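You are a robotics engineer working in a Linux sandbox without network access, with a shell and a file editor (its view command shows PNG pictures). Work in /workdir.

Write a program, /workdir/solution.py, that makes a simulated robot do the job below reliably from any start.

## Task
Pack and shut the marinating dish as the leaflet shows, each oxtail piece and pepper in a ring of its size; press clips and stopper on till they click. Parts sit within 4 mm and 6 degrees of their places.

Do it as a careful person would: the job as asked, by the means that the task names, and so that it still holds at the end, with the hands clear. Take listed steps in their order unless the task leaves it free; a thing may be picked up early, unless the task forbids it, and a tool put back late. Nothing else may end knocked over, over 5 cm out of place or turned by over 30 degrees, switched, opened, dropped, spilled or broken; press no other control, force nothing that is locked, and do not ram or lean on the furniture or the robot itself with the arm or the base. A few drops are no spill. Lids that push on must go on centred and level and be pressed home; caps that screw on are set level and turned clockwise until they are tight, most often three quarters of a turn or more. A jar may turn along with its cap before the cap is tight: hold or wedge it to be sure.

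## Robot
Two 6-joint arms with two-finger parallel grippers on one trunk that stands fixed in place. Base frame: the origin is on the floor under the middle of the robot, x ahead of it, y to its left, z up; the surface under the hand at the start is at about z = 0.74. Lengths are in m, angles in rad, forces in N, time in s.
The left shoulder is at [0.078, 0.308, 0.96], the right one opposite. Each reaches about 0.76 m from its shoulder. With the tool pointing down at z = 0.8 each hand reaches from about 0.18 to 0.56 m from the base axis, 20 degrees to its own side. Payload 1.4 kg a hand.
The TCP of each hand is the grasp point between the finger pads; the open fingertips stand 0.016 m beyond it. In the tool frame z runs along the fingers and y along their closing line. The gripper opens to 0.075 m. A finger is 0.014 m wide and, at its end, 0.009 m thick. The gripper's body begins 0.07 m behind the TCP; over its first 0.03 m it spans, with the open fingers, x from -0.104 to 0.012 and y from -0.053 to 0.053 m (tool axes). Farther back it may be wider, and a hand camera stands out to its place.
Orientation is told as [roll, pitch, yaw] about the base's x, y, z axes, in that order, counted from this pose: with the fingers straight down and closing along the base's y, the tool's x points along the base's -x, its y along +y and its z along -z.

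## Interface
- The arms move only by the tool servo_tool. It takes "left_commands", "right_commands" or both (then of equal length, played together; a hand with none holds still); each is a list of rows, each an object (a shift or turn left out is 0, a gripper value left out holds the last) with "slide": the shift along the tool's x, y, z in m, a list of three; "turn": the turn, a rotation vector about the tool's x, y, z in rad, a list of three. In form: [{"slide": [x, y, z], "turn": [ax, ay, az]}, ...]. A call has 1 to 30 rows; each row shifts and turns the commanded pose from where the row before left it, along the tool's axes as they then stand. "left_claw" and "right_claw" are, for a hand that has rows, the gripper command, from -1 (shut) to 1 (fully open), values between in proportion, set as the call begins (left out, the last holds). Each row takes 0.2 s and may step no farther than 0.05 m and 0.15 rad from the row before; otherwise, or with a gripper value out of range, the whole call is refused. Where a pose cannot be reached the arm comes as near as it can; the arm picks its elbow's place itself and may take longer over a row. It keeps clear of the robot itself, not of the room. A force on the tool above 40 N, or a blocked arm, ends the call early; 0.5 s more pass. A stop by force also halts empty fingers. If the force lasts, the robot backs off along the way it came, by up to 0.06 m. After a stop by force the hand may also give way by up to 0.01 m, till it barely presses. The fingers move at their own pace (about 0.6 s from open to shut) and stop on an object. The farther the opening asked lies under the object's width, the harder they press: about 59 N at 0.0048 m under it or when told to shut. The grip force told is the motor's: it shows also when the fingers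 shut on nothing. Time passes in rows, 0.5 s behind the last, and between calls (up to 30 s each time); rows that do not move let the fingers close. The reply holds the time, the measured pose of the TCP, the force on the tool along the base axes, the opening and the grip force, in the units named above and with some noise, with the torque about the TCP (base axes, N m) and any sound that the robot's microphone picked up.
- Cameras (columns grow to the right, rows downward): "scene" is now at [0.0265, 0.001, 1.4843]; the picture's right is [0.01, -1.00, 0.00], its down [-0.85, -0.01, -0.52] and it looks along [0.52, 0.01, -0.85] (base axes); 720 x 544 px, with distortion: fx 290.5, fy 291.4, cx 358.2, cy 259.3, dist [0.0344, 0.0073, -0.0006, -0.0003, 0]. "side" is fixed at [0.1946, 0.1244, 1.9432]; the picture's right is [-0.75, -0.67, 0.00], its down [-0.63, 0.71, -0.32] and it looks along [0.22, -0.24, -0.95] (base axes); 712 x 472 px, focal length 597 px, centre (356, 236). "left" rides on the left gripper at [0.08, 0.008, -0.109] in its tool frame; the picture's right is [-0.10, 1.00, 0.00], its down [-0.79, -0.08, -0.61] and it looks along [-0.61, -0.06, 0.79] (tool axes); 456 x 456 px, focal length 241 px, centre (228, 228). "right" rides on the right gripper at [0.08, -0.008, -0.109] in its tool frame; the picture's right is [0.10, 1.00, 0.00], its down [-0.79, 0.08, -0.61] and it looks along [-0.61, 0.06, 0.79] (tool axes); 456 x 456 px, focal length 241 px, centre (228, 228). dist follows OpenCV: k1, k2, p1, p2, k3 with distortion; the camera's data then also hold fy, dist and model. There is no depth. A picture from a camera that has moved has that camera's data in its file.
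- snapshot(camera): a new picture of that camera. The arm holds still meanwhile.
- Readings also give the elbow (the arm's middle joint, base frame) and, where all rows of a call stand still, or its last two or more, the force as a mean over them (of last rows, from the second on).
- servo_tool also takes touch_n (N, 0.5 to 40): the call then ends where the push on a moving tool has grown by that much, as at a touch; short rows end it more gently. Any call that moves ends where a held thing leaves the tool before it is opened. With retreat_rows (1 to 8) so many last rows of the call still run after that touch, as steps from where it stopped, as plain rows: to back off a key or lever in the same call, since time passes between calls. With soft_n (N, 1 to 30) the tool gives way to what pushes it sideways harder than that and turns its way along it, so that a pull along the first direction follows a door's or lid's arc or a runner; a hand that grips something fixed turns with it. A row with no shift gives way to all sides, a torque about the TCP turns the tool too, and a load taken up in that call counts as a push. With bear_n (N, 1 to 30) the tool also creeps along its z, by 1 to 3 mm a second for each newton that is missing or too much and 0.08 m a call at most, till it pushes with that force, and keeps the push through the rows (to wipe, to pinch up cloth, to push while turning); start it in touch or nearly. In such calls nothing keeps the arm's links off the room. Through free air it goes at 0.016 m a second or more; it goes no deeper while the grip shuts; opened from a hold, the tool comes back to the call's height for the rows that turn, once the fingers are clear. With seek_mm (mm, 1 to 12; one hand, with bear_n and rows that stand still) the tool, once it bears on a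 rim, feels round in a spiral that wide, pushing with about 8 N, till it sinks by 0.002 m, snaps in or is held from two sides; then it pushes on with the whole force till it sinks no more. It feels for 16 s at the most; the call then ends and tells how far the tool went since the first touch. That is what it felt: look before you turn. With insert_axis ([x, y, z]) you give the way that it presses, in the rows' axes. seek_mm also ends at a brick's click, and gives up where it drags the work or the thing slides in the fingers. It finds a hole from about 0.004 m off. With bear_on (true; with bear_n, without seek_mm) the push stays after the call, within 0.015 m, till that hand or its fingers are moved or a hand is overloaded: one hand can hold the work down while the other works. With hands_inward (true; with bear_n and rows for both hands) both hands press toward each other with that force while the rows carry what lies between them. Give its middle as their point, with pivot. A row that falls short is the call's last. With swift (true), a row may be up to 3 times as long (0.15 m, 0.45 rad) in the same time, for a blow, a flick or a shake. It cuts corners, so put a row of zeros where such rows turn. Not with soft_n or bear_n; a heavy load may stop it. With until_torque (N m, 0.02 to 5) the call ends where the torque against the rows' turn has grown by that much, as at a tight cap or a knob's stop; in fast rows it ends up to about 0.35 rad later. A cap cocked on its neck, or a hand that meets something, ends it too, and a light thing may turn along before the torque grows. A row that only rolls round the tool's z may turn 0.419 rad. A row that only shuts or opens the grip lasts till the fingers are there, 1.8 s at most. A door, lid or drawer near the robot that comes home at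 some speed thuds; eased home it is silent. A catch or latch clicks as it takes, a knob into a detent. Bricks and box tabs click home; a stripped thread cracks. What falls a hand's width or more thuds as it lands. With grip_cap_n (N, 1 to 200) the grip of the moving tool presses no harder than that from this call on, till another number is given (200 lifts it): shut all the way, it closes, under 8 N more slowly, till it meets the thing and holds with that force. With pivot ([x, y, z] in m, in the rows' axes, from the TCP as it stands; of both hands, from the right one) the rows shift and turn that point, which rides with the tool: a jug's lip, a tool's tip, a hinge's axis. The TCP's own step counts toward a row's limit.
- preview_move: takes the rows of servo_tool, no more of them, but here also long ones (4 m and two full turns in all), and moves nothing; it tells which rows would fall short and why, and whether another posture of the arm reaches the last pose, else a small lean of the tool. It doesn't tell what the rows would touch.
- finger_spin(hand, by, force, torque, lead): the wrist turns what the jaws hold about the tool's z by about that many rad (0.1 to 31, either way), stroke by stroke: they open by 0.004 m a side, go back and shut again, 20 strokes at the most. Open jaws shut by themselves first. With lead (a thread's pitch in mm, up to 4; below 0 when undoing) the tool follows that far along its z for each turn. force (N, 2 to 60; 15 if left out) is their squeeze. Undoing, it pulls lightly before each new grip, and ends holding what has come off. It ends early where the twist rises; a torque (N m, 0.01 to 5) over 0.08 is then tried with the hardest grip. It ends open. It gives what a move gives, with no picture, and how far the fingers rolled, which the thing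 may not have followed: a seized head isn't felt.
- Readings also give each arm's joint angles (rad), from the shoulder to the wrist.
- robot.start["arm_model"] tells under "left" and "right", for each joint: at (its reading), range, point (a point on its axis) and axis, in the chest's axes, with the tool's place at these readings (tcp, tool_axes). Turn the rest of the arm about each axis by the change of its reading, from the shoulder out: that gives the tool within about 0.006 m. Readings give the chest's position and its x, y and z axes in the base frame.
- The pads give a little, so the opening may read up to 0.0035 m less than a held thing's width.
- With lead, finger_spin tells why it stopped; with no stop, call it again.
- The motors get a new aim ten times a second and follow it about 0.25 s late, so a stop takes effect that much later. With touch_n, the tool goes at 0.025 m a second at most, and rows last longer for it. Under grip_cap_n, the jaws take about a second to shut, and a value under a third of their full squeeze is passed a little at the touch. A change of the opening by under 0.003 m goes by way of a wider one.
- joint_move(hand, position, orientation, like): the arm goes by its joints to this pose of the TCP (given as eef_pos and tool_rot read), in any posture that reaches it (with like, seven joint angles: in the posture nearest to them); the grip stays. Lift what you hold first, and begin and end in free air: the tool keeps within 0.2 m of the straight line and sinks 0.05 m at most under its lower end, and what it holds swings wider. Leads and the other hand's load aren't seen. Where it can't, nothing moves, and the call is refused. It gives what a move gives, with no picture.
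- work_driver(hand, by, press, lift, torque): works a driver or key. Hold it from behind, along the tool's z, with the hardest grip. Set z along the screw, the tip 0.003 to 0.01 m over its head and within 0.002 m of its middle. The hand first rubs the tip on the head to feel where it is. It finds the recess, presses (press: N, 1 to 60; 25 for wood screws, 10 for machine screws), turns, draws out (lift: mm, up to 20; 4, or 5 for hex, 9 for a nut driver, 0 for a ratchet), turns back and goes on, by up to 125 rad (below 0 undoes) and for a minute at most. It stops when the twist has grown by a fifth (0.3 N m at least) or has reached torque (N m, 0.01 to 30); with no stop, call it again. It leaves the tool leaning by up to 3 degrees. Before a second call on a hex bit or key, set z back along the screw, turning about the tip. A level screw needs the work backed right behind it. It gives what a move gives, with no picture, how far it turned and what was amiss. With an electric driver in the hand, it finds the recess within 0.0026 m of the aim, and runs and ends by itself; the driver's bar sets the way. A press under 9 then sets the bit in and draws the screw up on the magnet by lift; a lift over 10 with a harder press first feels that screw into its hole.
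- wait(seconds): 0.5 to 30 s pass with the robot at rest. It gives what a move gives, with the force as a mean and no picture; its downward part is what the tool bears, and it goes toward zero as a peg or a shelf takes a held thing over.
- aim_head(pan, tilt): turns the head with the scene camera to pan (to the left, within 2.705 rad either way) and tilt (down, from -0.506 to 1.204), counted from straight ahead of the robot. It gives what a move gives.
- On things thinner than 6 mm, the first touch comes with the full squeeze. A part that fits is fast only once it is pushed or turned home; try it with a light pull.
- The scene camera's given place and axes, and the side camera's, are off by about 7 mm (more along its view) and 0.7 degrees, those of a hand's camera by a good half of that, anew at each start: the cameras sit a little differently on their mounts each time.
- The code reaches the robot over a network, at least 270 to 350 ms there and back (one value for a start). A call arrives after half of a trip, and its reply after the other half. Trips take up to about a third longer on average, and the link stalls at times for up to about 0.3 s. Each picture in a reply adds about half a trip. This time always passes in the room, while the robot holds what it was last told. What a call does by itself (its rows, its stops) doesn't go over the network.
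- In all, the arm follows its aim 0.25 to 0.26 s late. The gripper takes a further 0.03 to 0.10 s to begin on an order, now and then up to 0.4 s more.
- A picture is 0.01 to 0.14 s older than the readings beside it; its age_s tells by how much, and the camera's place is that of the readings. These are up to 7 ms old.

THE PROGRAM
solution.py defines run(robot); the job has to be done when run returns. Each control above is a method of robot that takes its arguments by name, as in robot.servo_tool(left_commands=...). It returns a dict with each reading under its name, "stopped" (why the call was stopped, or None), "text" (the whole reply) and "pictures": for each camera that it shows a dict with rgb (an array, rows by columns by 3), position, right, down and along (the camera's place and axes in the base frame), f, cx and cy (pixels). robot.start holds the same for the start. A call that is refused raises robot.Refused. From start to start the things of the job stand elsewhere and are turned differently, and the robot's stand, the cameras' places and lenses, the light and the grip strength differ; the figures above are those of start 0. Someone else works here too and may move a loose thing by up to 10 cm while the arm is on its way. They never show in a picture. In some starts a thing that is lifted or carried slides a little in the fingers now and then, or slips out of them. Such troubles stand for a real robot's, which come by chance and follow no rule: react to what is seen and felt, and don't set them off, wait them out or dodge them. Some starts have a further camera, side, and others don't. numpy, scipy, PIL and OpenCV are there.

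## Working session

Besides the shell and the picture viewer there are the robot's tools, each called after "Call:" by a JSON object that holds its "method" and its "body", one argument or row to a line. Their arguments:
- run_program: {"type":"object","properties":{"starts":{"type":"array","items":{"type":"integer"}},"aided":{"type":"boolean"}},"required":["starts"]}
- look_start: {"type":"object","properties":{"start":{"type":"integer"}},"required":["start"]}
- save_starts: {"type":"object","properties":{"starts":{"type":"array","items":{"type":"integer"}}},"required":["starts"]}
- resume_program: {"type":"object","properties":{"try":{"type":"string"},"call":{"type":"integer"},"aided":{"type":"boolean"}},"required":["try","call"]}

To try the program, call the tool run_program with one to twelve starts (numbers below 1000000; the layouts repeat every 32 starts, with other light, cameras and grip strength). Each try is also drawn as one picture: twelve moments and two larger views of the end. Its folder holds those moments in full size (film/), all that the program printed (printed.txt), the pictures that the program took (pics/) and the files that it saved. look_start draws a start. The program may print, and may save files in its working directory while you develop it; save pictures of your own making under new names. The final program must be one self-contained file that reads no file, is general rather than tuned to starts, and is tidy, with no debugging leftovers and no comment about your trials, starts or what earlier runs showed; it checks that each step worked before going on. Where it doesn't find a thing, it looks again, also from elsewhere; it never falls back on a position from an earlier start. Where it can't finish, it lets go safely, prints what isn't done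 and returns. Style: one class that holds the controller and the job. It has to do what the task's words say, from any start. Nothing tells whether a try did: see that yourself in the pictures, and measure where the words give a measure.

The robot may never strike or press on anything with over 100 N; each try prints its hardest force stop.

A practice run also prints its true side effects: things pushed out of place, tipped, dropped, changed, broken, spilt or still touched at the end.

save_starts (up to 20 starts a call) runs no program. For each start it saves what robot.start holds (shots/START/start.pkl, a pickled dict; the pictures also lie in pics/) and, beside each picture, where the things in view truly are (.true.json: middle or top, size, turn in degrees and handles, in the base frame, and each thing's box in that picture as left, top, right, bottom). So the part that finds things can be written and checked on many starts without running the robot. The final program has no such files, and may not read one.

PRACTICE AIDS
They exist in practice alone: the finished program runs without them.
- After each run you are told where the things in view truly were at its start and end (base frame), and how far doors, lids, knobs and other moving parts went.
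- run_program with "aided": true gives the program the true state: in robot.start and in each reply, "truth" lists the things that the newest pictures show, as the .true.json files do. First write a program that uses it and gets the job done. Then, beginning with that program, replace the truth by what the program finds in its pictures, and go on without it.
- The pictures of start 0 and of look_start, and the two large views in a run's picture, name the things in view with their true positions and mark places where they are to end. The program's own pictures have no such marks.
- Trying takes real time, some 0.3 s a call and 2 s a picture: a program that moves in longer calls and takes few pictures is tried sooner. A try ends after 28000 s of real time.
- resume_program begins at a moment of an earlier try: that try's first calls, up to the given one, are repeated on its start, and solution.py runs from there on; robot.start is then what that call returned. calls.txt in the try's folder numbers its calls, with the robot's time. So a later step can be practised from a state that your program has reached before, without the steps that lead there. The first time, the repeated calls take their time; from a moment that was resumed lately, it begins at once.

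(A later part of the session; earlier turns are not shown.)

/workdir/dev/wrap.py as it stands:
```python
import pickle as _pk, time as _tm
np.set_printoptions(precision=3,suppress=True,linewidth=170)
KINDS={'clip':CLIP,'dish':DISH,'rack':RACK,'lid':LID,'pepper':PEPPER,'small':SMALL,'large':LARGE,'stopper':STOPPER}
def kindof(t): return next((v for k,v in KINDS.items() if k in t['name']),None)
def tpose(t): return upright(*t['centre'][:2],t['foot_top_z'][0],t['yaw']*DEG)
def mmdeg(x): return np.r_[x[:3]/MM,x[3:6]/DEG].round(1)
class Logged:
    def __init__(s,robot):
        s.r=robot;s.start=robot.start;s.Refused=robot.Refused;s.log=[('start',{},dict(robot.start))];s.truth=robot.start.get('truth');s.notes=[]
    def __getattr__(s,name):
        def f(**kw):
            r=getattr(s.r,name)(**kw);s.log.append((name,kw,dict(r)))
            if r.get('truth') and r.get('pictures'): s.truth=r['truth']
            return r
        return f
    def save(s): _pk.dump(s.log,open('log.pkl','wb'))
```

View /workdir/dev/img/m.png

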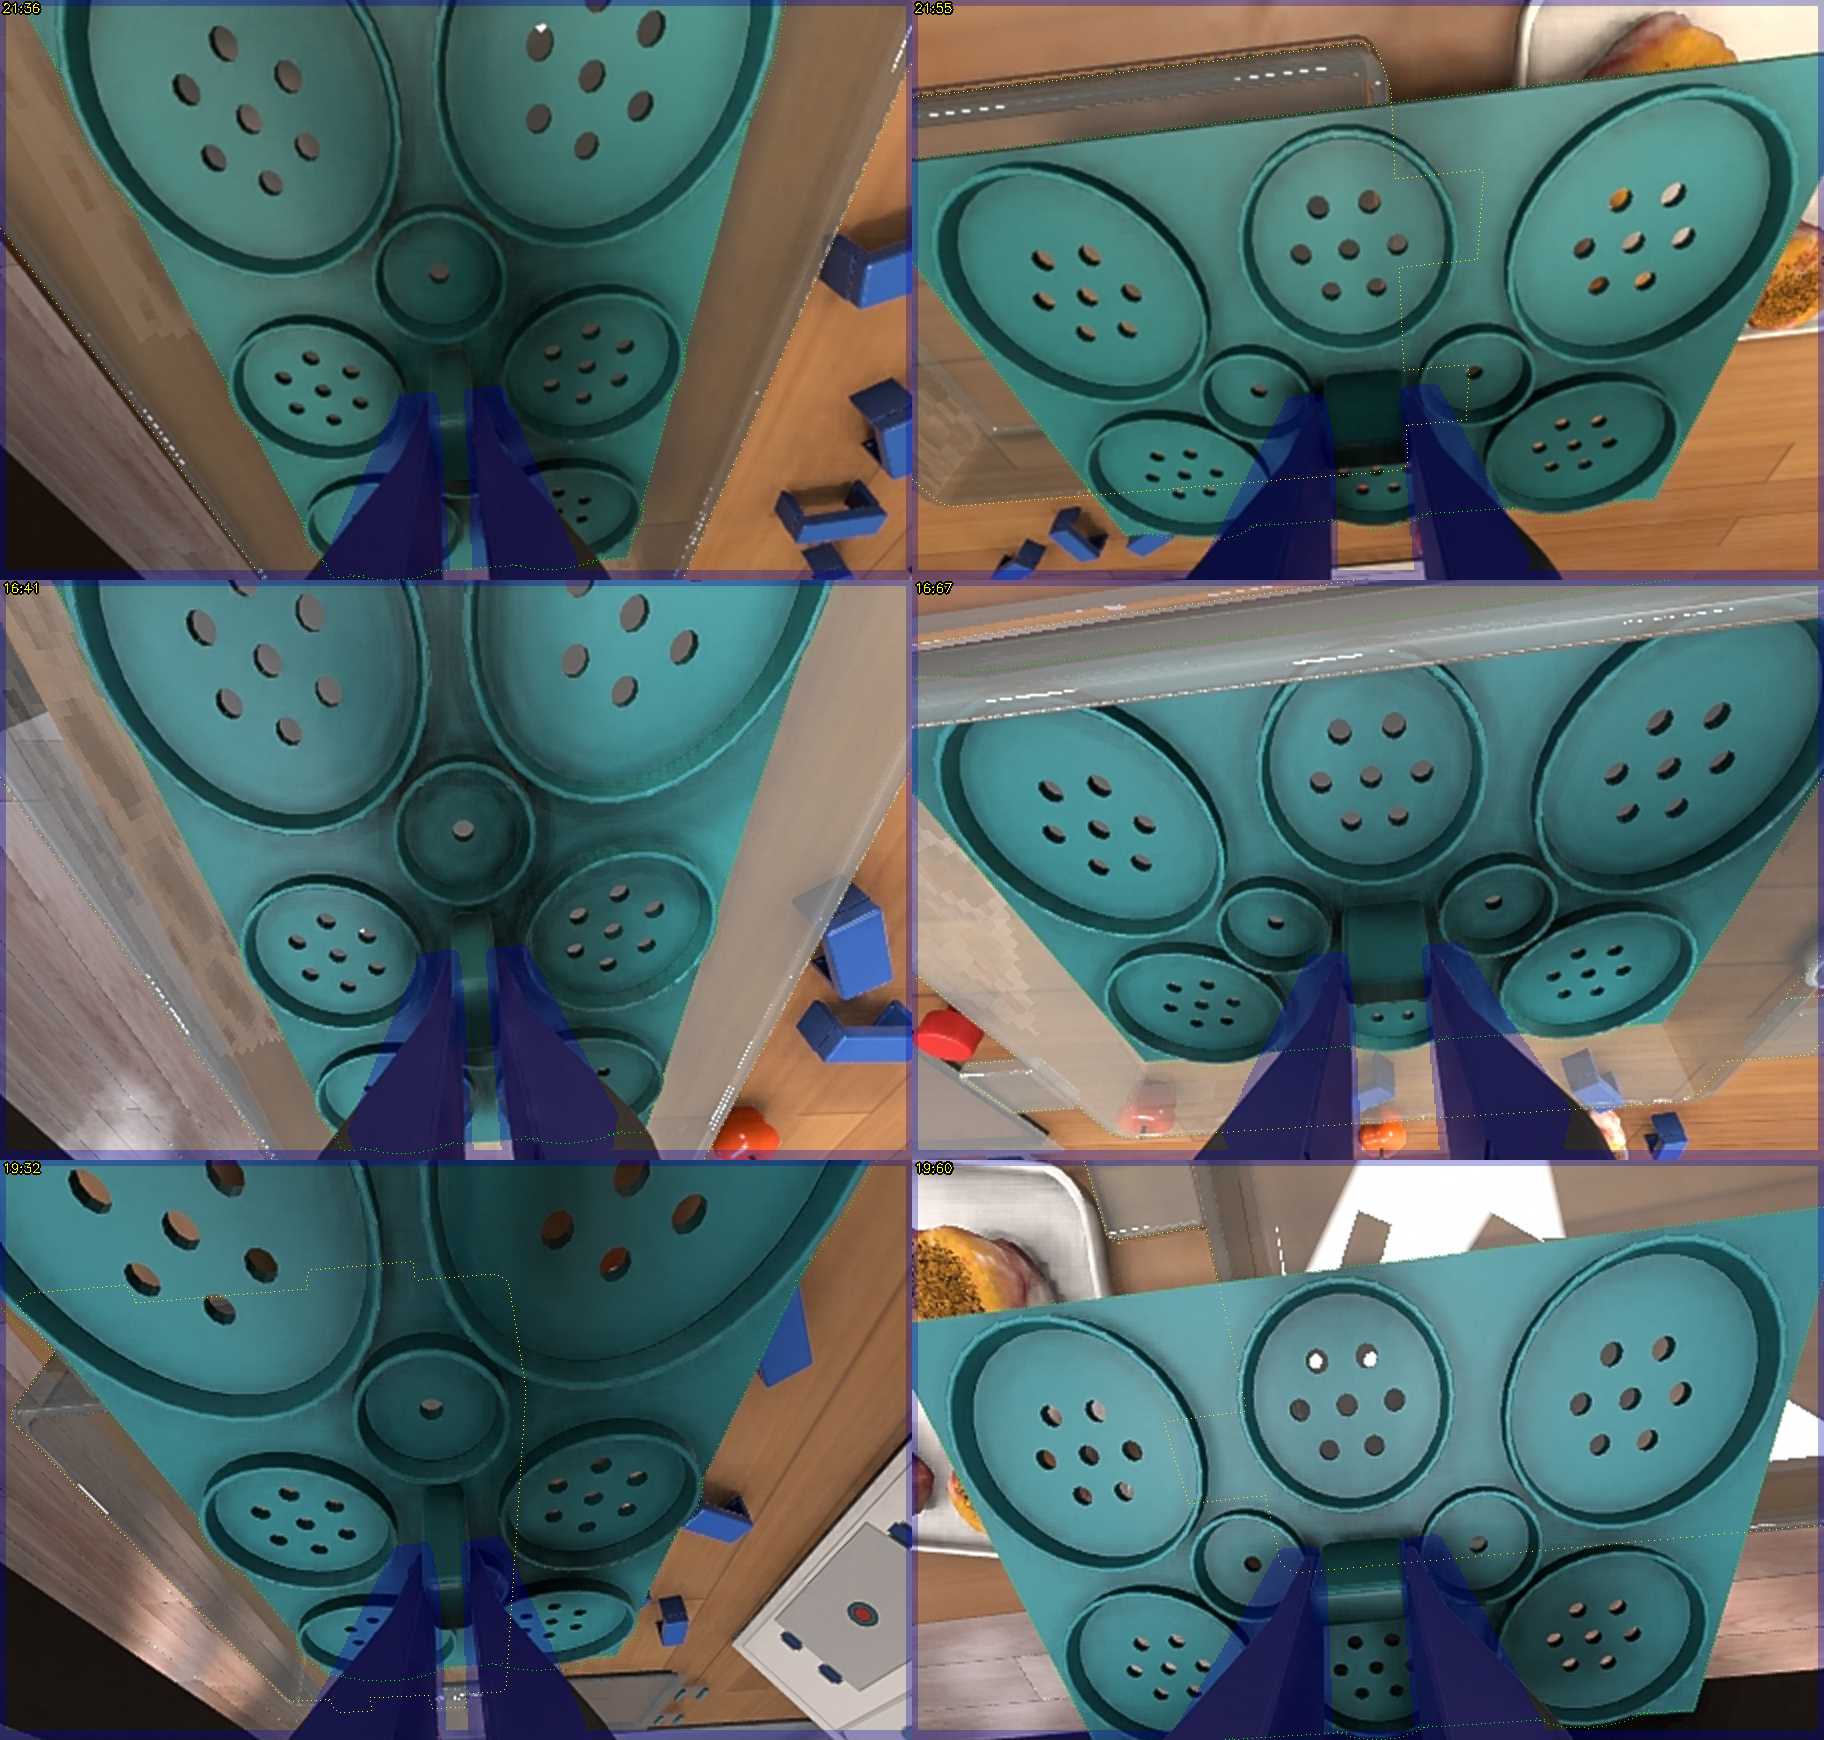

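```bash
cd /workdir; grep -v survey runs/020_start11/notes.txt | cut -c1-170 | awk '/PLAN lid/{f=1} f' | head -75
```

```text
120 293s PLAN lid [413.4 -469.1 740.0] right seat [366.5 -93.8 792.0] cost 0.1 w40 face 30 tilt 0 spin 180   cpu 0.0
122 298s    locate lid  sup 0.78 c0.84 seen 0.55 h0 moved [0.9 -3.9 2.0 -0.3 -1.0 -0.6] err[13.4 6.5 2.0 0.6]
125 305s   lower [36.0 13.0 0.0] miss [-0.4 -0.8 -0.6] F[0.9 -1.8 -0.6] lag[0.9 2.6 -1.6]
126 306s  take True gap 38.3
129 313s    hold sup 0.91 c0.88 seen 0.36 h0 gap 38.3 moved [0.6 1.0 -0.6 -0.1 -1.1 0.0] err[9.3 9.1 3.1 0.2]
131 316s    hold sup 0.62 c0.53 seen 0.36 h0 gap 38.3 moved [0.1 -0.3 0.3 0.3 0.1 -0.0] err[8.9 10.5 2.6 0.2]
131 316s    locate dish  sup 0.67 c0.47 seen 0.84 h21 moved [0.9 1.3 -0.4 0.4 0.1 -0.0] err[9.2 10.1 -0.5 0.6]
131 316s   aim: tool off [52.2 89.9 -55.1 0.1 -1.4 0.3] world [51.8 89.8 55.5] TRUE[-90.0 52.0 53.0 0.0] tilt 1
135 326s   lower [24.0 13.0 -4.0] miss [1.3 -1.0 4.3] F[0.1 -0.2 4.6] lag[1.2 4.4 -3.3]
137 345s   press (15, 5) {} went [-1.1 1.1 -2.2] F[-3.0 -3.1 2.7] lag[0.0 0.0 0.0]
141 352s    locate dish  sup 0.62 c0.42 seen 0.99 h29 moved [-0.8 -1.1 0.7 0.9 0.1 -0.1] err[10.3 9.4 0.7 0.4]
141 352s    locate lid  sup 0.70 c0.71 seen 0.99 h0 moved [-0.0 1.4 -1.3 0.9 0.5 -4.5] err[12.4 8.6 -1.6 0.2]
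141 352s   sits lid True [-0.1 1.4 -1.3 0.9 0.6 -0.2]
141 352s  CONFIRM lid True TRUE[-1.0 0.0 1.0 0.0] tilt 0
141 352s PLAN clip [584.0 -186.1 740.0] right seat [405.2 46.1 788.7] cost 4.4 w37 face 270 tilt 23 spin 180   cpu 2.0
143 358s    locate clip  sup 0.84 c0.52 seen 0.99 h0 moved [-3.6 2.8 -0.3 0.0 0.0 2.8] err[13.6 8.7 -0.3 0.3]
143 358s    locate clip  sup 0.71 c0.44 seen 0.99 h0 moved [-1.8 3.1 -0.9 -0.0 0.0 -3.9] err[12.8 8.3 -0.9 1.4]
143 358s    locate clip NONE sup 0.63 c0.44 seen 0.45 h0 moved [2.0 0.2 -0.2 0.0 -0.0 2.1] err[11.7 9.6 -0.2 0.0]
143 358s    locate stopper  sup 0.96 c0.96 seen 0.99 h0 moved [4.3 1.5 -0.4 -0.0 0.0 0.0] err[12.2 9.4 -0.4 2.6]
146 365s   lower [36.0 13.0 0.0] miss [0.8 -0.2 1.2] F[-0.8 0.4 0.1] lag[0.1 0.6 8.6]
147 366s  take True gap 35.9
150 374s    hold sup 0.70 c0.34 seen 0.60 h0 gap 35.9 moved [0.5 -0.4 -1.2 5.5 0.1 -0.3] err[9.2 11.0 -1.3 -1.3]
150 374s    locate lid  sup 0.59 c0.59 seen 0.41 h0 moved [-1.3 -2.1 0.4 -1.0 -0.1 -0.2] err[9.5 9.8 -1.8 -0.0]
150 374s   aim: tool off [-22.0 -3.7 -32.8 1.1 5.4 0.9] world [4.0 3.3 39.3] TRUE[-6.0 -0.5 39.0 0.0] tilt 1
152 378s   lower [32.0 22.0] miss [0.6 0.7 2.7] F[0.6 1.4 0.5] lag[-0.7 -2.7 11.0]
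153 378s    hold sup 0.79 c0.42 seen 0.60 h0 gap 35.9 moved [-0.0 -0.9 -0.6 2.0 0.2 -0.4] err[9.4 13.5 -0.8 -1.4]
153 378s    locate lid  sup 0.59 c0.56 seen 0.88 h0 moved [0.5 0.3 0.6 -1.0 0.1 -0.1] err[9.8 9.3 -1.7 -0.1]
153 378s   aim: tool off [-15.1 0.2 -18.7 0.4 2.0 0.2] world [0.0 3.2 23.8] TRUE[-2.0 0.5 24.0 1.0] tilt 6
155 382s   lower [32.0 22.0] miss [-0.0 -0.1 4.4] F[-1.6 -0.5 0.4] lag[0.6 -0.5 9.5]
156 382s    hold sup 0.77 c0.44 seen 0.61 h0 gap 35.9 moved [-0.0 -0.4 -0.2 0.4 0.2 -0.6] err[9.6 14.5 -0.4 -1.9]
156 382s    locate lid  sup 0.54 c0.54 seen 0.88 h0 moved [0.7 -3.1 0.5 -0.7 0.1 -1.3] err[6.7 8.6 -1.8 -1.4]
156 382s   aim: tool off [-15.6 0.1 -21.1 -0.2 0.4 -0.5] world [0.2 2.2 26.1] TRUE[-2.0 3.5 26.0 1.0] tilt 8
158 386s   lower [32.0 22.0] miss [0.6 -1.0 1.4] F[0.9 0.0 -1.0] lag[-1.0 -0.3 12.7]
159 386s    hold sup 0.74 c0.44 seen 0.61 h0 gap 35.9 moved [0.0 -0.3 -0.2 0.5 0.1 -0.5] err[8.8 15.4 -1.1 -1.9]
159 386s    locate lid  sup 0.50 c0.52 seen 0.87 h0 moved [-1.2 1.5 0.3 -0.7 -0.1 0.6] err[8.2 9.7 -1.9 -0.8]
159 386s   aim: tool off [-10.8 -0.0 -21.3 0.6 -0.1 1.0] world [0.3 -2.1 23.8] TRUE[-3.0 6.5 24.0 0.0] tilt 9
160 388s   lower [11.0] miss [1.9 0.4 5.8] F[0.1 0.7 0.5] lag[-2.2 -0.8 7.2]
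162 408s   press (25, 4) {} went [0.4 -0.5 -3.0] F[-2.1 -0.3 6.8] lag[0.0 0.0 0.0]
165 414s   lower [32.0 22.0] miss [-2.5 -0.3 1.8] F[0.6 0.1 -0.1] lag[18.1 24.2 38.5]
166 414s    hold sup 0.74 c0.45 seen 0.61 h0 gap 35.9 moved [-0.0 -0.1 0.0 -0.0 0.1 -0.6] err[8.8 15.3 -1.0 -3.0]
166 414s    locate lid  sup 0.75 c0.71 seen 0.87 h0 moved [1.8 -0.8 0.7 -1.1 0.1 1.0] err[8.4 9.9 -1.6 0.3]
166 414s   aim: tool off [-13.3 -0.0 -19.2 0.5 0.1 1.1] world [0.4 1.0 23.3] TRUE[-1.0 2.5 24.0 2.0] tilt 9
167 417s   lower [11.0] miss [0.5 1.4 5.8] F[0.3 -0.7 0.4] lag[18.2 23.4 32.8]
169 437s   press (25, 4) {} went [1.0 -3.2 -3.8] F[-0.4 0.4 7.2] lag[0.0 0.0 0.0]
172 443s   lower [32.0 22.0] miss [-3.3 -0.7 0.8] F[1.1 1.2 0.3] lag[18.5 25.1 43.4]
173 443s    hold sup 0.69 c0.45 seen 0.60 h0 gap 35.9 moved [-0.1 -0.2 -0.0 -0.2 0.1 -0.6] err[8.7 15.6 -0.5 -3.0]
173 443s    locate lid  sup 0.76 c0.71 seen 0.36 h0 moved [-0.3 -1.0 -0.5 -0.8 -0.0 -0.5] err[8.5 11.2 -2.8 -0.2]
173 443s   aim: tool off [-12.3 3.6 -20.6 -0.9 -0.1 0.3] world [-3.2 -0.6 24.1] TRUE[2.0 3.5 23.0 3.0] tilt 9
175 447s   lower [32.0 22.0] miss [1.0 1.8 5.5] F[0.7 0.0 -0.3] lag[17.3 23.2 41.6]
176 447s    hold sup 0.71 c0.43 seen 0.61 h0 gap 35.9 moved [-0.0 -0.1 -0.2 0.4 0.2 -0.5] err[9.4 14.8 -1.2 -3.7]
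176 447s    locate lid  sup 0.79 c0.71 seen 0.37 h0 moved [0.1 -0.6 -1.1 -0.5 -0.1 -0.4] err[7.9 11.1 -3.4 -0.6]
176 447s   aim: tool off [-17.0 -0.2 -22.5 0.4 0.1 -0.2] world [0.5 2.4 28.1] TRUE[-2.0 0.5 27.0 3.0] tilt 9
178 451s   lower [32.0 22.0] miss [0.1 0.9 5.4] F[0.2 0.6 0.7] lag[18.6 23.3 39.8]
179 451s    hold sup 0.67 c0.44 seen 0.61 h0 gap 35.9 moved [0.0 0.0 -0.0 0.0 -0.0 0.3] err[9.2 14.6 -0.6 -4.0]
179 451s    locate lid  sup 0.80 c0.71 seen 0.37 h0 moved [-0.2 0.2 -0.9 -0.6 -0.1 0.2] err[8.1 11.4 -3.2 -0.4]
179 451s   aim: tool off [-15.0 -0.1 -22.8 0.4 -0.1 -0.7] world [0.4 0.5 27.2] TRUE[-2.0 1.5 26.0 4.0] tilt 9
180 453s   lower [11.0] miss [0.4 -1.5 3.8] F[-0.5 0.0 0.9] lag[19.2 25.4 35.9]
182 473s   press (25, 4) {} went [0.7 -3.0 -0.3] F[0.4 0.8 6.6] lag[0.0 0.0 0.0]
185 479s   lower [32.0 22.0] miss [-4.4 -3.3 1.1] F[-1.0 0.5 0.2] lag[17.2 24.6 39.9]
186 479s    hold sup 0.72 c0.47 seen 0.61 h0 gap 35.9 moved [-0.0 -0.2 -0.0 0.4 0.2 -0.3] err[8.7 15.3 -0.8 -3.1]
186 479s    locate lid  sup 0.57 c0.54 seen 0.35 h0 moved [2.6 1.0 1.0 -0.6 0.1 0.5] err[9.1 9.7 -1.3 0.1]
186 479s   aim: tool off [-11.0 4.7 -17.7 -0.4 1.5 0.5] world [-4.3 -0.6 20.9] TRUE[3.0 5.5 22.0 3.0] tilt 8
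188 483s   lower [32.0 22.0] miss [2.3 0.4 5.9] F[0.6 -0.2 0.2] lag[15.3 23.3 39.2]
189 483s    hold sup 0.68 c0.44 seen 0.61 h0 gap 35.9 moved [-0.0 0.0 -0.1 -0.0 -0.1 0.2] err[9.6 15.4 -0.7 -3.3]
189 483s    locate lid  sup 0.54 c0.56 seen 0.37 h0 moved [-1.1 -0.3 0.0 -0.7 -0.1 -0.2] err[8.9 10.8 -2.2 -0.1]
189 483s   aim: tool off [-15.1 -1.7 -25.1 -0.2 -0.5 -0.8] world [2.3 -0.7 29.2] TRUE[-3.0 3.5 29.0 4.0] tilt 10
191 487s   lower [32.0 22.0] miss [-0.6 0.7 3.7] F[0.6 0.5 0.7] lag[14.4 24.3 38.6]
192 487s    hold sup 0.68 c0.44 seen 0.61 h0 gap 35.9 moved [0.1 0.0 0.0 -0.2 -0.1 0.2] err[8.6 15.5 -1.0 -2.9]
192 487s    locate lid  sup 0.55 c0.53 seen 0.88 h0 moved [0.6 -0.0 0.7 -0.9 0.0 0.3] err[8.8 10.2 -1.6 0.3]
192 487s   aim: tool off [-14.3 0.2 -20.5 0.3 -0.4 0.0] world [0.2 1.1 24.9] TRUE[-1.0 2.5 26.0 3.0] tilt 10
193 490s   lower [11.0] miss [-0.6 -0.4 3.4] F[1.9 1.3 -1.2] lag[15.3 25.8 35.1]
195 510s   press (25, 4) {} went [1.5 1.2 -18.0] F[-1.3 3.9 7.6] lag[0.0 0.0 0.0]
196 512s SETBACK the clip does not click
200 525s   lower [15.0 -2.0] miss [1.4 -1.5 2.0] F[-1.6 -0.3 0.6] lag[16.6 53.2 7.0]
204 533s PLAN clip [425.0 -271.7 740.0] right seat [405.6 -249.4 785.9] cost 4.4 w37 face 90 tilt -8 spin 180   cpu 1.9
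```

```bash
cd /workdir/dev; ls; wc -l src/*; cat build.py; cat pdev.py; cat p9.py
```

```text
__pycache__
b1.py
base.py
build.py
cal007.pkl
carve.py
dv.py
ed.py
f1.txt
f2.txt
feas.py
feas2.py
geo.pkl
geo.py
geo2.pkl
geo2.py
img
kin0.py
lag.py
meet.pkl
mont.py
ox1.py
ox2.py
ox3.py
ox4.py
ox_large.pkl
ox_small.pkl
oxfit.pkl
oxobs.pkl
p1.py
p2.py
p3.py
p4.py
p5.py
p6.py
p7.py
p8.py
p8.txt
p9.py
pbase.py
pdev.py
r1.py
rackcams.pkl
rackobs.pkl
scenes.pkl
show.py
sol.py
src
src_v1
sv.py
t1.py
t10.py
t11.py
t12.py
t13.py
t14.py
t15.py
t16.py
t17.py
t18.py
t19.py
t2.py
t20.py
t21.py
t22.py
t23.py
t24.py
t25.py
t26.py
t27.py
t28.py
t3.py
t4.py
t5.py
t6.py
t7.py
t8.py
t9.py
tab.py
top.py
vis.py
wrap.py
  162 src/a_geom.py
  407 src/b_vision.py
  381 src/c_robot.py
  201 src/d_survey.py
  479 src/e_job.py
   72 src/feas0.py
 1702 total
import glob,sys
src=''.join(open(f).read() for f in sorted(glob.glob('/workdir/dev/src/[a-e]_*.py')))
open('/workdir/dev/sol.py','w').write(src)
if len(sys.argv)>1:
    open('/workdir/solution.py','w').write(src if sys.argv[1]=='final' else src+'\n\n'+open('/workdir/dev/wrap.py').read()+(open(sys.argv[1]).read() if sys.argv[1]!='dev' else ''))
def tp(t):
    P=tpose(t);return P@turn(2,math.pi/2) if kindof(t) in (CLIP,LARGE,SMALL) else P
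_fit=fit;_last=[None];_all=[]
def fit(*a,**k):
    _last[0]=_fit(*a,**k);_all.append(_last[0]);return _last[0]
def f1(x): return '['+' '.join('%.1f'%v for v in np.ravel(x))+']'
class Dev(DishPacker):
    def note(s,*a):
        s.f.write(f"{len(s.robot.log)-1} {s.state['time_s']:.0f}s "+' '.join(map(str,a))+'\n');s.f.flush()
    def true(s,kind,pose):
        c=[t for t in s.robot.truth or [] if kindof(t) is kind or (kind in OXTAIL and kindof(t) in OXTAIL)]
        t=min(c,key=lambda t:apart(tp(t),pose)) if c else None
        return t if t and apart(tp(t),pose)<.08 else None
    def err(s,kind,pose):
        t=s.true(kind,pose)
        if not t: return ''
        return 'err'+f1(np.r_[(pose[:3,3]-tp(t)[:3,3])/MM,wrap(heading(pose)-heading(tp(t)),2*math.pi if kind in OXTAIL else math.pi)/DEG])+(' WRONGSIZE' if kindof(t) is not kind else '')
    def rel(s,c):
        t=s.true(c.thing.kind,c.thing.pose);h=c.site.host and s.true(c.site.host.kind,c.site.host.pose)
        if not(t and h): return ''
        H=tp(h);H=H@turn(2,math.pi*round(wrap(heading(c.site.host.pose)-heading(H))/math.pi))
        e=between(H@c.site.offset@turn(2,c.spin),tp(t));y=wrap(heading(tp(t))-heading(H@c.site.offset@turn(2,c.spin)),math.pi)
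        P=np.linalg.solve(H@c.site.offset@turn(2,c.spin),tp(t))
        return 'TRUE'+f1(np.r_[P[:3,3]/MM,y/DEG])+f" tilt {t['tilt']}"
    def call(s,name,**k):
        r=super().call(name,**k)
        if r.get('heard') or r.get('stopped') or 'out of reach' in r['text']: s.note('  !!',r.get('heard',''),r.get('stopped') or '',*[l[:200] for l in r['text'].split('\n') if 'reach' in l])
        return r
    def look(s,h):
        v=super().look(h);s.robot.log[-1][1].update(camera_pose=v.camera,tool=v.tool,hidden=np.packbits(v.hidden),tag='',items=[]);v.items=s.robot.log[-1][1]['items'];return v
    def sg(s):
        g=_last[0];return f'sup {g.support:.2f} c{g.contrast:.2f} seen {g.seen:.2f} h{g.holes}'
    def locate(s,view,thing,*a,**k):
        _all.clear();p=super().locate(view,thing,*a,**k);_last[0]=next((g for g in _all if g.pose is p),None) or max(_all,key=lambda g:g.contrast);q=_last[0].pose
        if hasattr(view,'items'): view.items.append((thing.kind.name,q))
        s.note('   locate',thing.kind.name,'NONE' if p is None else '',s.sg(),'moved',f1(mmdeg(between(thing.pose,q))),s.err(thing.kind,q));return p
    def check_hold(s,h,view):
        arm=s.arms[h];b=arm.in_hand.copy();super().check_hold(h,view);q=arm.holds.pose;view.items.append((arm.holds.kind.name,q))
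        s.note('   hold',s.sg(),'gap %.1f'%(s.gap(h)/MM),'moved',f1(mmdeg(between(b,arm.in_hand))),s.err(arm.holds.kind,q))
    def calibrate(s,h):
        super().calibrate(h);s.note('calibrated',h,f1(s.arms[h].errors[:6]/DEG),f1(mmdeg(s.arms[h].errors[6:12])),f1(mmdeg(s.arms[h].errors[12:18])))
    def survey(s):
        v=super().survey();s.note('survey',len(s.things),' '.join(f'{t.kind.name[:4]}{s.err(t.kind,t.pose)[3:]}' for t in s.things if not t.seat and t.kind is not TRAY));return v
    def plan(s,*a):
        t=_tm.process_time();c=super().plan(*a);g=c.grip
        s.note('PLAN',c.thing.kind.name,f1(c.thing.pose[:3,3]/MM),c.hand,'seat' if c.site.final else 'REST',f1(c.site.pose()[:3,3]/MM),f'cost {c.cost:.1f} w{g.width} face {c.facing/DEG:.0f} tilt {c.tilt/DEG:.0f} spin {c.spin/DEG:.0f}',f'skew {g.skew/DEG:.0f} roll {g.roll/DEG:.0f}' if g.plain else '','SLIDE'+f1(mmdeg(between(s.one(DISH).pose,c.slide))) if c.slide is not None else '','cpu %.1f'%(_tm.process_time()-t));return c
    def st(s,h): return f"F{f1(s.state[h+'_contact_force'])} lag{f1((s.arms[h].aim[:3,3]-s.reading(h)[:3,3])/MM)}"
    def lower(s,h,goal,heights,**k):
        m=super().lower(h,goal,heights,**k);s.note('  lower',f1(np.array(heights)/MM),'miss',f1(m/MM),s.st(h));return m
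    def press(s,h,*a,**k):
        T=s.tool(h);r=super().press(h,*a,**k);s.note('  press',a,k,'went',f1((s.tool(h)-T)[:3,3]/MM),s.st(h));return r
    def grasp(s,c):
        r=super().grasp(c);s.note(' take',r,'gap %.1f'%(s.gap(c.hand)/MM));return r
    def take_aim(s,c,*a,**k):
        g=super().take_aim(c,*a,**k);s.note('  aim: tool off',f1(mmdeg(between(g,s.tool(c.hand)))),'world',f1((s.tool(c.hand)-g)[:3,3]/MM),s.rel(c));return g
    def sits(s,kind,miss,l):
        r=super().sits(kind,miss,l);s.note('  sits',kind.name,r,f1(mmdeg(miss)));return r
    def confirm(s,c):
        try: super().confirm(c)
        finally: s.note(' CONFIRM',c.thing.kind.name,bool(c.thing.seat),s.rel(c))
_init=Setback.__init__
def run(robot):
    r=Logged(robot);s=Dev(r);s.f=open('notes.txt','w')
    def init(e,*a): _init(e,*a);s.note('SETBACK',a[0])
    Setback.__init__=init
    try: s.probe() if hasattr(s,'probe') else s.run()
    finally:
        for n,k,x in r.log:
            for p in x.get('pictures',{}).values(): p['rgb']=cv2.imencode('.png',p['rgb'])[1]
        r.save();s.note('END')
def tp(t):
    P=tpose(t);return P@turn(2,math.pi/2) if kindof(t) in (CLIP,LARGE,SMALL) else P
_fit=fit;_last=[None];_all=[]
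def fit(*a,**k):
    _last[0]=_fit(*a,**k);_all.append(_last[0]);return _last[0]
def f1(x): return '['+' '.join('%.1f'%v for v in np.ravel(x))+']'
class Dev(DishPacker):
    def note(s,*a):
        s.f.write(f"{len(s.robot.log)-1} {s.state['time_s']:.0f}s "+' '.join(map(str,a))+'\n');s.f.flush()
    def true(s,kind,pose):
        c=[t for t in s.robot.truth or [] if kindof(t) is kind or (kind in OXTAIL and kindof(t) in OXTAIL)]
        t=min(c,key=lambda t:apart(tp(t),pose)) if c else None
        return t if t and apart(tp(t),pose)<.08 else None
    def err(s,kind,pose):
        t=s.true(kind,pose)
        if not t: return ''
        return 'err'+f1(np.r_[(pose[:3,3]-tp(t)[:3,3])/MM,wrap(heading(pose)-heading(tp(t)),2*math.pi if kind in OXTAIL else math.pi)/DEG])+(' WRONGSIZE' if kindof(t) is not kind else '')
    def rel(s,c):
        t=s.true(c.thing.kind,c.thing.pose);h=c.site.host and s.true(c.site.host.kind,c.site.host.pose)
        if not(t and h): return ''
        H=tp(h);H=H@turn(2,math.pi*round(wrap(heading(c.site.host.pose)-heading(H))/math.pi))
        e=between(H@c.site.offset@turn(2,c.spin),tp(t));y=wrap(heading(tp(t))-heading(H@c.site.offset@turn(2,c.spin)),math.pi)
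        P=np.linalg.solve(H@c.site.offset@turn(2,c.spin),tp(t))
        return 'TRUE'+f1(np.r_[P[:3,3]/MM,y/DEG])+f" tilt {t['tilt']}"
    def call(s,name,**k):
        r=super().call(name,**k)
        if r.get('heard') or r.get('stopped') or 'out of reach' in r['text']: s.note('  !!',r.get('heard',''),r.get('stopped') or '',*[l[:200] for l in r['text'].split('\n') if 'reach' in l])
        return r
    def look(s,h):
        v=super().look(h);s.robot.log[-1][1].update(camera_pose=v.camera,tool=v.tool,hidden=np.packbits(v.hidden),tag='',items=[]);v.items=s.robot.log[-1][1]['items'];return v
    def sg(s):
        g=_last[0];return f'sup {g.support:.2f} c{g.contrast:.2f} seen {g.seen:.2f} h{g.holes}'
    def locate(s,view,thing,*a,**k):
        _all.clear();p=super().locate(view,thing,*a,**k);_last[0]=next((g for g in _all if g.pose is p),None) or max(_all,key=lambda g:g.contrast);q=_last[0].pose
        if hasattr(view,'items'): view.items.append((thing.kind.name,q))
        s.note('   locate',thing.kind.name,'NONE' if p is None else '',s.sg(),'moved',f1(mmdeg(between(thing.pose,q))),s.err(thing.kind,q));return p
    def check_hold(s,h,view):
        arm=s.arms[h];b=arm.in_hand.copy();super().check_hold(h,view);q=arm.holds.pose;view.items.append((arm.holds.kind.name,q))
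        s.note('   hold',s.sg(),'gap %.1f'%(s.gap(h)/MM),'moved',f1(mmdeg(between(b,arm.in_hand))),s.err(arm.holds.kind,q))
    def calibrate(s,h):
        super().calibrate(h);s.note('calibrated',h,f1(s.arms[h].errors[:6]/DEG),f1(mmdeg(s.arms[h].errors[6:12])),f1(mmdeg(s.arms[h].errors[12:18])))
    def survey(s):
        v=super().survey();s.note('survey',len(s.things),' '.join(f'{t.kind.name[:4]}{s.err(t.kind,t.pose)[3:]}' for t in s.things if not t.seat and t.kind is not TRAY));return v
    def plan(s,*a):
        t=_tm.process_time();c=super().plan(*a);g=c.grip
        s.note('PLAN',c.thing.kind.name,f1(c.thing.pose[:3,3]/MM),c.hand,'seat' if c.site.final else 'REST',f1(c.site.pose()[:3,3]/MM),f'cost {c.cost:.1f} w{g.width} face {c.facing/DEG:.0f} tilt {c.tilt/DEG:.0f} spin {c.spin/DEG:.0f}',f'skew {g.skew/DEG:.0f} roll {g.roll/DEG:.0f}' if g.plain else '','SLIDE'+f1(mmdeg(between(s.one(DISH).pose,c.slide))) if c.slide is not None else '','cpu %.1f'%(_tm.process_time()-t));return c
    def st(s,h): return f"F{f1(s.state[h+'_contact_force'])} lag{f1((s.arms[h].aim[:3,3]-s.reading(h)[:3,3])/MM)}"
    def lower(s,h,goal,heights,**k):
        m=super().lower(h,goal,heights,**k);s.note('  lower',f1(np.array(heights)/MM),'miss',f1(m/MM),s.st(h));return m
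    def press(s,h,*a,**k):
        T=s.tool(h);r=super().press(h,*a,**k);s.note('  press',a,k,'went',f1((s.tool(h)-T)[:3,3]/MM),s.st(h));return r
    def grasp(s,c):
        r=super().grasp(c);s.note(' take',r,'gap %.1f'%(s.gap(c.hand)/MM));return r
    def take_aim(s,c,*a,**k):
        g=super().take_aim(c,*a,**k);s.note('  aim: tool off',f1(mmdeg(between(g,s.tool(c.hand)))),'world',f1((s.tool(c.hand)-g)[:3,3]/MM),s.rel(c));return g
    def sits(s,kind,miss,l):
        r=super().sits(kind,miss,l);s.note('  sits',kind.name,r,f1(mmdeg(miss)));return r
    def confirm(s,c):
        try: super().confirm(c)
        finally: s.note(' CONFIRM',c.thing.kind.name,bool(c.thing.seat),s.rel(c))
_init=Setback.__init__
def run(robot):
    r=Logged(robot);s=Dev(r);s.f=open('notes.txt','w')
    def init(e,*a): _init(e,*a);s.note('SETBACK',a[0])
    Setback.__init__=init
    try: s.probe() if hasattr(s,'probe') else s.run()
    finally:
        for n,k,x in r.log:
            for p in x.get('pictures',{}).values(): p['rgb']=cv2.imencode('.png',p['rgb'])[1]
        r.save();s.note('END')
STEPS[1:4]=[]
_ins=DishPacker.inspect
Dev.inspect=lambda s,k: True if k is FOOD else _ins(s,k)
PATIENCE=5
```

```bash
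cd /workdir/dev; cat src/a*
```

```text
"""Pack the marinating dish with rack, peppers and oxtail, then shut it with lid, clips and stopper."""
import copy
import math
from dataclasses import dataclass, field, replace

import cv2
import numpy as np
from scipy.optimize import least_squares, linear_sum_assignment
from scipy.spatial.transform import Rotation

MM = 0.001
DEG = math.pi / 180
TABLE = 0.74
SIDE = {"right": 1, "left": -1}
OTHER = {"right": "left", "left": "right"}


# ---------------------------------------------------------------- poses (4 x 4 matrices)

def shift(x=0.0, y=0.0, z=0.0):
    pose = np.eye(4)
    pose[:3, 3] = x, y, z
    return pose


def turn(axis, angle):
    """Turn about axis 0, 1 or 2; an array of angles gives an array of poses."""
    angle = np.asarray(angle, float)
    pose = np.tile(np.eye(4), angle.shape + (1, 1))
    i, j = (axis + 1) % 3, (axis + 2) % 3
    pose[..., i, i] = pose[..., j, j] = np.cos(angle)
    pose[..., j, i] = np.sin(angle)
    pose[..., i, j] = -np.sin(angle)
    return pose


def upright(x, y, z, yaw=0.0):
    return shift(x, y, z) @ turn(2, yaw)


def step(twist):
    """The pose that a shift (first three numbers) and a rotation vector (last three) lead to."""
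    pose = shift(*twist[:3])
    pose[:3, :3] = cv2.Rodrigues(np.array(twist[3:6], float))[0]
    return pose


def between(a, b):
    """The step from pose a to pose b, in the axes of a."""
    pose = np.linalg.solve(a, b)
    return np.r_[pose[:3, 3], Rotation.from_matrix(pose[:3, :3]).as_rotvec()]


def apply(pose, points):
    return np.asarray(points) @ pose[:3, :3].T + pose[:3, 3]


def spread_over(poses, points):
    return points @ poses[:, :3, :3].transpose(0, 2, 1) + poses[:, None, :3, 3]


def heading(pose):
    return math.atan2(pose[1, 0] - pose[0, 1], pose[0, 0] + pose[1, 1])


def lean(pose):
    return math.acos(min(1.0, max(-1.0, pose[2, 2])))


def apart(a, b):
    return math.hypot(a[0, 3] - b[0, 3], a[1, 3] - b[1, 3])


def wrap(angle, period=2 * math.pi):
    return (angle + period / 2) % period - period / 2


DOWN = np.diag([-1.0, 1.0, -1.0, 1.0])


# ---------------------------------------------------------------- the arms

SHOULDER = {"right": np.array([0.06, -0.3, 0.96]), "left": np.array([0.06, 0.3, 0.96])}
UPPER_ARM, FOREARM, CRANK, WRIST = 0.264, math.hypot(0.06, 0.245), math.atan2(0.06, 0.245), 0.074
FLANGE = np.array([0.044, 0.0, 0.1663])
LOWEST = np.array([-2.4, -1.536, CRANK, -1.536, -1.536, -2.059])
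HIGHEST = np.array([2.4, 2.059, 3.054, 1.536, 1.536, 2.059])


def forward(hand, q):
    return (upright(*SHOULDER[hand], q[0]) @ shift(0.02) @ turn(1, q[1]) @ shift(z=UPPER_ARM) @ turn(1, q[2])
            @ shift(-0.06, 0, 0.245) @ turn(1, q[3]) @ shift(z=WRIST) @ turn(0, q[4]) @ turn(2, q[5]) @ shift(*FLANGE))


def inverse(hand, pose):
    """Joint angles for one tool pose or an array of them; a pose too far away gives a straight elbow."""
    axes = pose[..., :3, :3]
    wrist = pose[..., :3, 3] - axes @ FLANGE - SHOULDER[hand]
    swing = np.arctan2(wrist[..., 1], wrist[..., 0])
    m = turn(2, -swing)[..., :3, :3] @ axes
    pitch = np.arctan2(m[..., 0, 2], m[..., 2, 2]) % (2 * math.pi)
    out = np.hypot(wrist[..., 0], wrist[..., 1]) - 0.02 - WRIST * np.sin(pitch)
    up = wrist[..., 2] - WRIST * np.cos(pitch)
    bend = np.arccos(np.clip((out ** 2 + up ** 2 - UPPER_ARM ** 2 - FOREARM ** 2) / (2 * UPPER_ARM * FOREARM), -1, 1))
    raised = np.arctan2(out, up) - np.arctan2(FOREARM * np.sin(bend), UPPER_ARM + FOREARM * np.cos(bend))
    return np.stack([swing, raised, bend + CRANK, pitch - raised - bend - CRANK,
                     np.arcsin(np.clip(-m[..., 1, 2], -1, 1)), np.arctan2(m[..., 1, 0], m[..., 1, 1])], -1)


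def gripper_outline():
    """Points on the edges of the shut gripper, and for each the way in which it moves as the jaws open."""
    def line(a, b, spacing):
        return np.linspace(a, b, int(np.linalg.norm(np.subtract(a, b)) / spacing) + 2)

    steps = [(16, -7, 7, 9.5, 4.5), (4.5, -34, 7, 10, 4.5), (-13, -54, 8, 18, 5), (-32.5, -104, 12, 20, 8)]
    finger = np.vstack([np.vstack([line((fin, y, z), (back, y, z), spacing) for y in (0, thick)]
                                  + [[(x, thick / 2, z) for x in (fin, back)]]
                                  + [[(x, y, z - 9) for x in (fin, back) for y in (0, thick)]])
                        for z, fin, back, thick, spacing in steps])
    body = [line((x, -53, z), (x, 53, z), 18) for x in (-104, 12) for z in (-62, -100)]
    body += [line((-104, y, -62), (12, y, -62), 18) for y in (-53, 53)]
    body += [line((12, y, -102), (66, y, -102), 14) for y in (-14, 14)]
    body += [line((x, -22, z), (x, 22, z), 15) for x, z in ((62, -104), (82, -92), (100, -108), (98, -132))]
    body = np.vstack(body)
    points = np.vstack([finger, finger * (1, -1, 1), body]) * MM
    return points, np.outer(np.repeat([0.5, -0.5, 0.0], [len(finger), len(finger), len(body)]), (0, 1, 0))


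GRIPPER, GRIPPER_OPENS = gripper_outline()
FINGER = np.array([(x, y, z) for z, fin, back, thick in ((16, -7, 7, 9), (-24, -37, 9, 14), (-54, -104, 12, 17))
                   for x in (fin, back) for y in (0, thick)]) * MM     # as the camera sees it, level by level
WIDEST = 0.075
PINCH = 0.010       # how far beyond the TCP the pads hold a part


@dataclass
class Block:
    """An obstacle: a box about the origin of its pose, with rounded upright edges."""
    pose: np.ndarray
    half: np.ndarray
    corner: float = 0.0

    def distance(self, points):
        over = np.abs((points - self.pose[:3, 3]) @ self.pose[:3, :3]) - self.half
        x, y, z = over[..., 0] + self.corner, over[..., 1] + self.corner, over[..., 2]
        flat = np.hypot(np.maximum(x, 0), np.maximum(y, 0)) + np.minimum(np.maximum(x, y), 0) - self.corner
        return np.hypot(np.maximum(flat, 0), np.maximum(z, 0)) + np.minimum(np.maximum(flat, z), 0)


def clearance(points, blocks, enough):
    """For each row of points, the least distance to the table and to the blocks, as far as it is under enough."""
    cloud = points.reshape(-1, 3)
    x, y, z = np.ascontiguousarray(cloud.T)
    least = np.minimum(z - TABLE, enough)
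    low, high = np.array([x.min(), y.min(), z.min()]), np.array([x.max(), y.max(), z.max()])
    for block in blocks:
        middle, reach = block.pose[:3, 3], np.abs(block.pose[:3, :3]) @ block.half + enough
        if (low < middle + reach).all() and (high > middle - reach).all():
            near = np.flatnonzero(z < middle[2] + reach[2])
            near = near[(np.abs(x[near] - middle[0]) < reach[0]) & (np.abs(y[near] - middle[1]) < reach[1])]
            least[near] = np.minimum(least[near], block.distance(cloud[near]))
    return least.reshape(points.shape[:-1]).min(-1)
```

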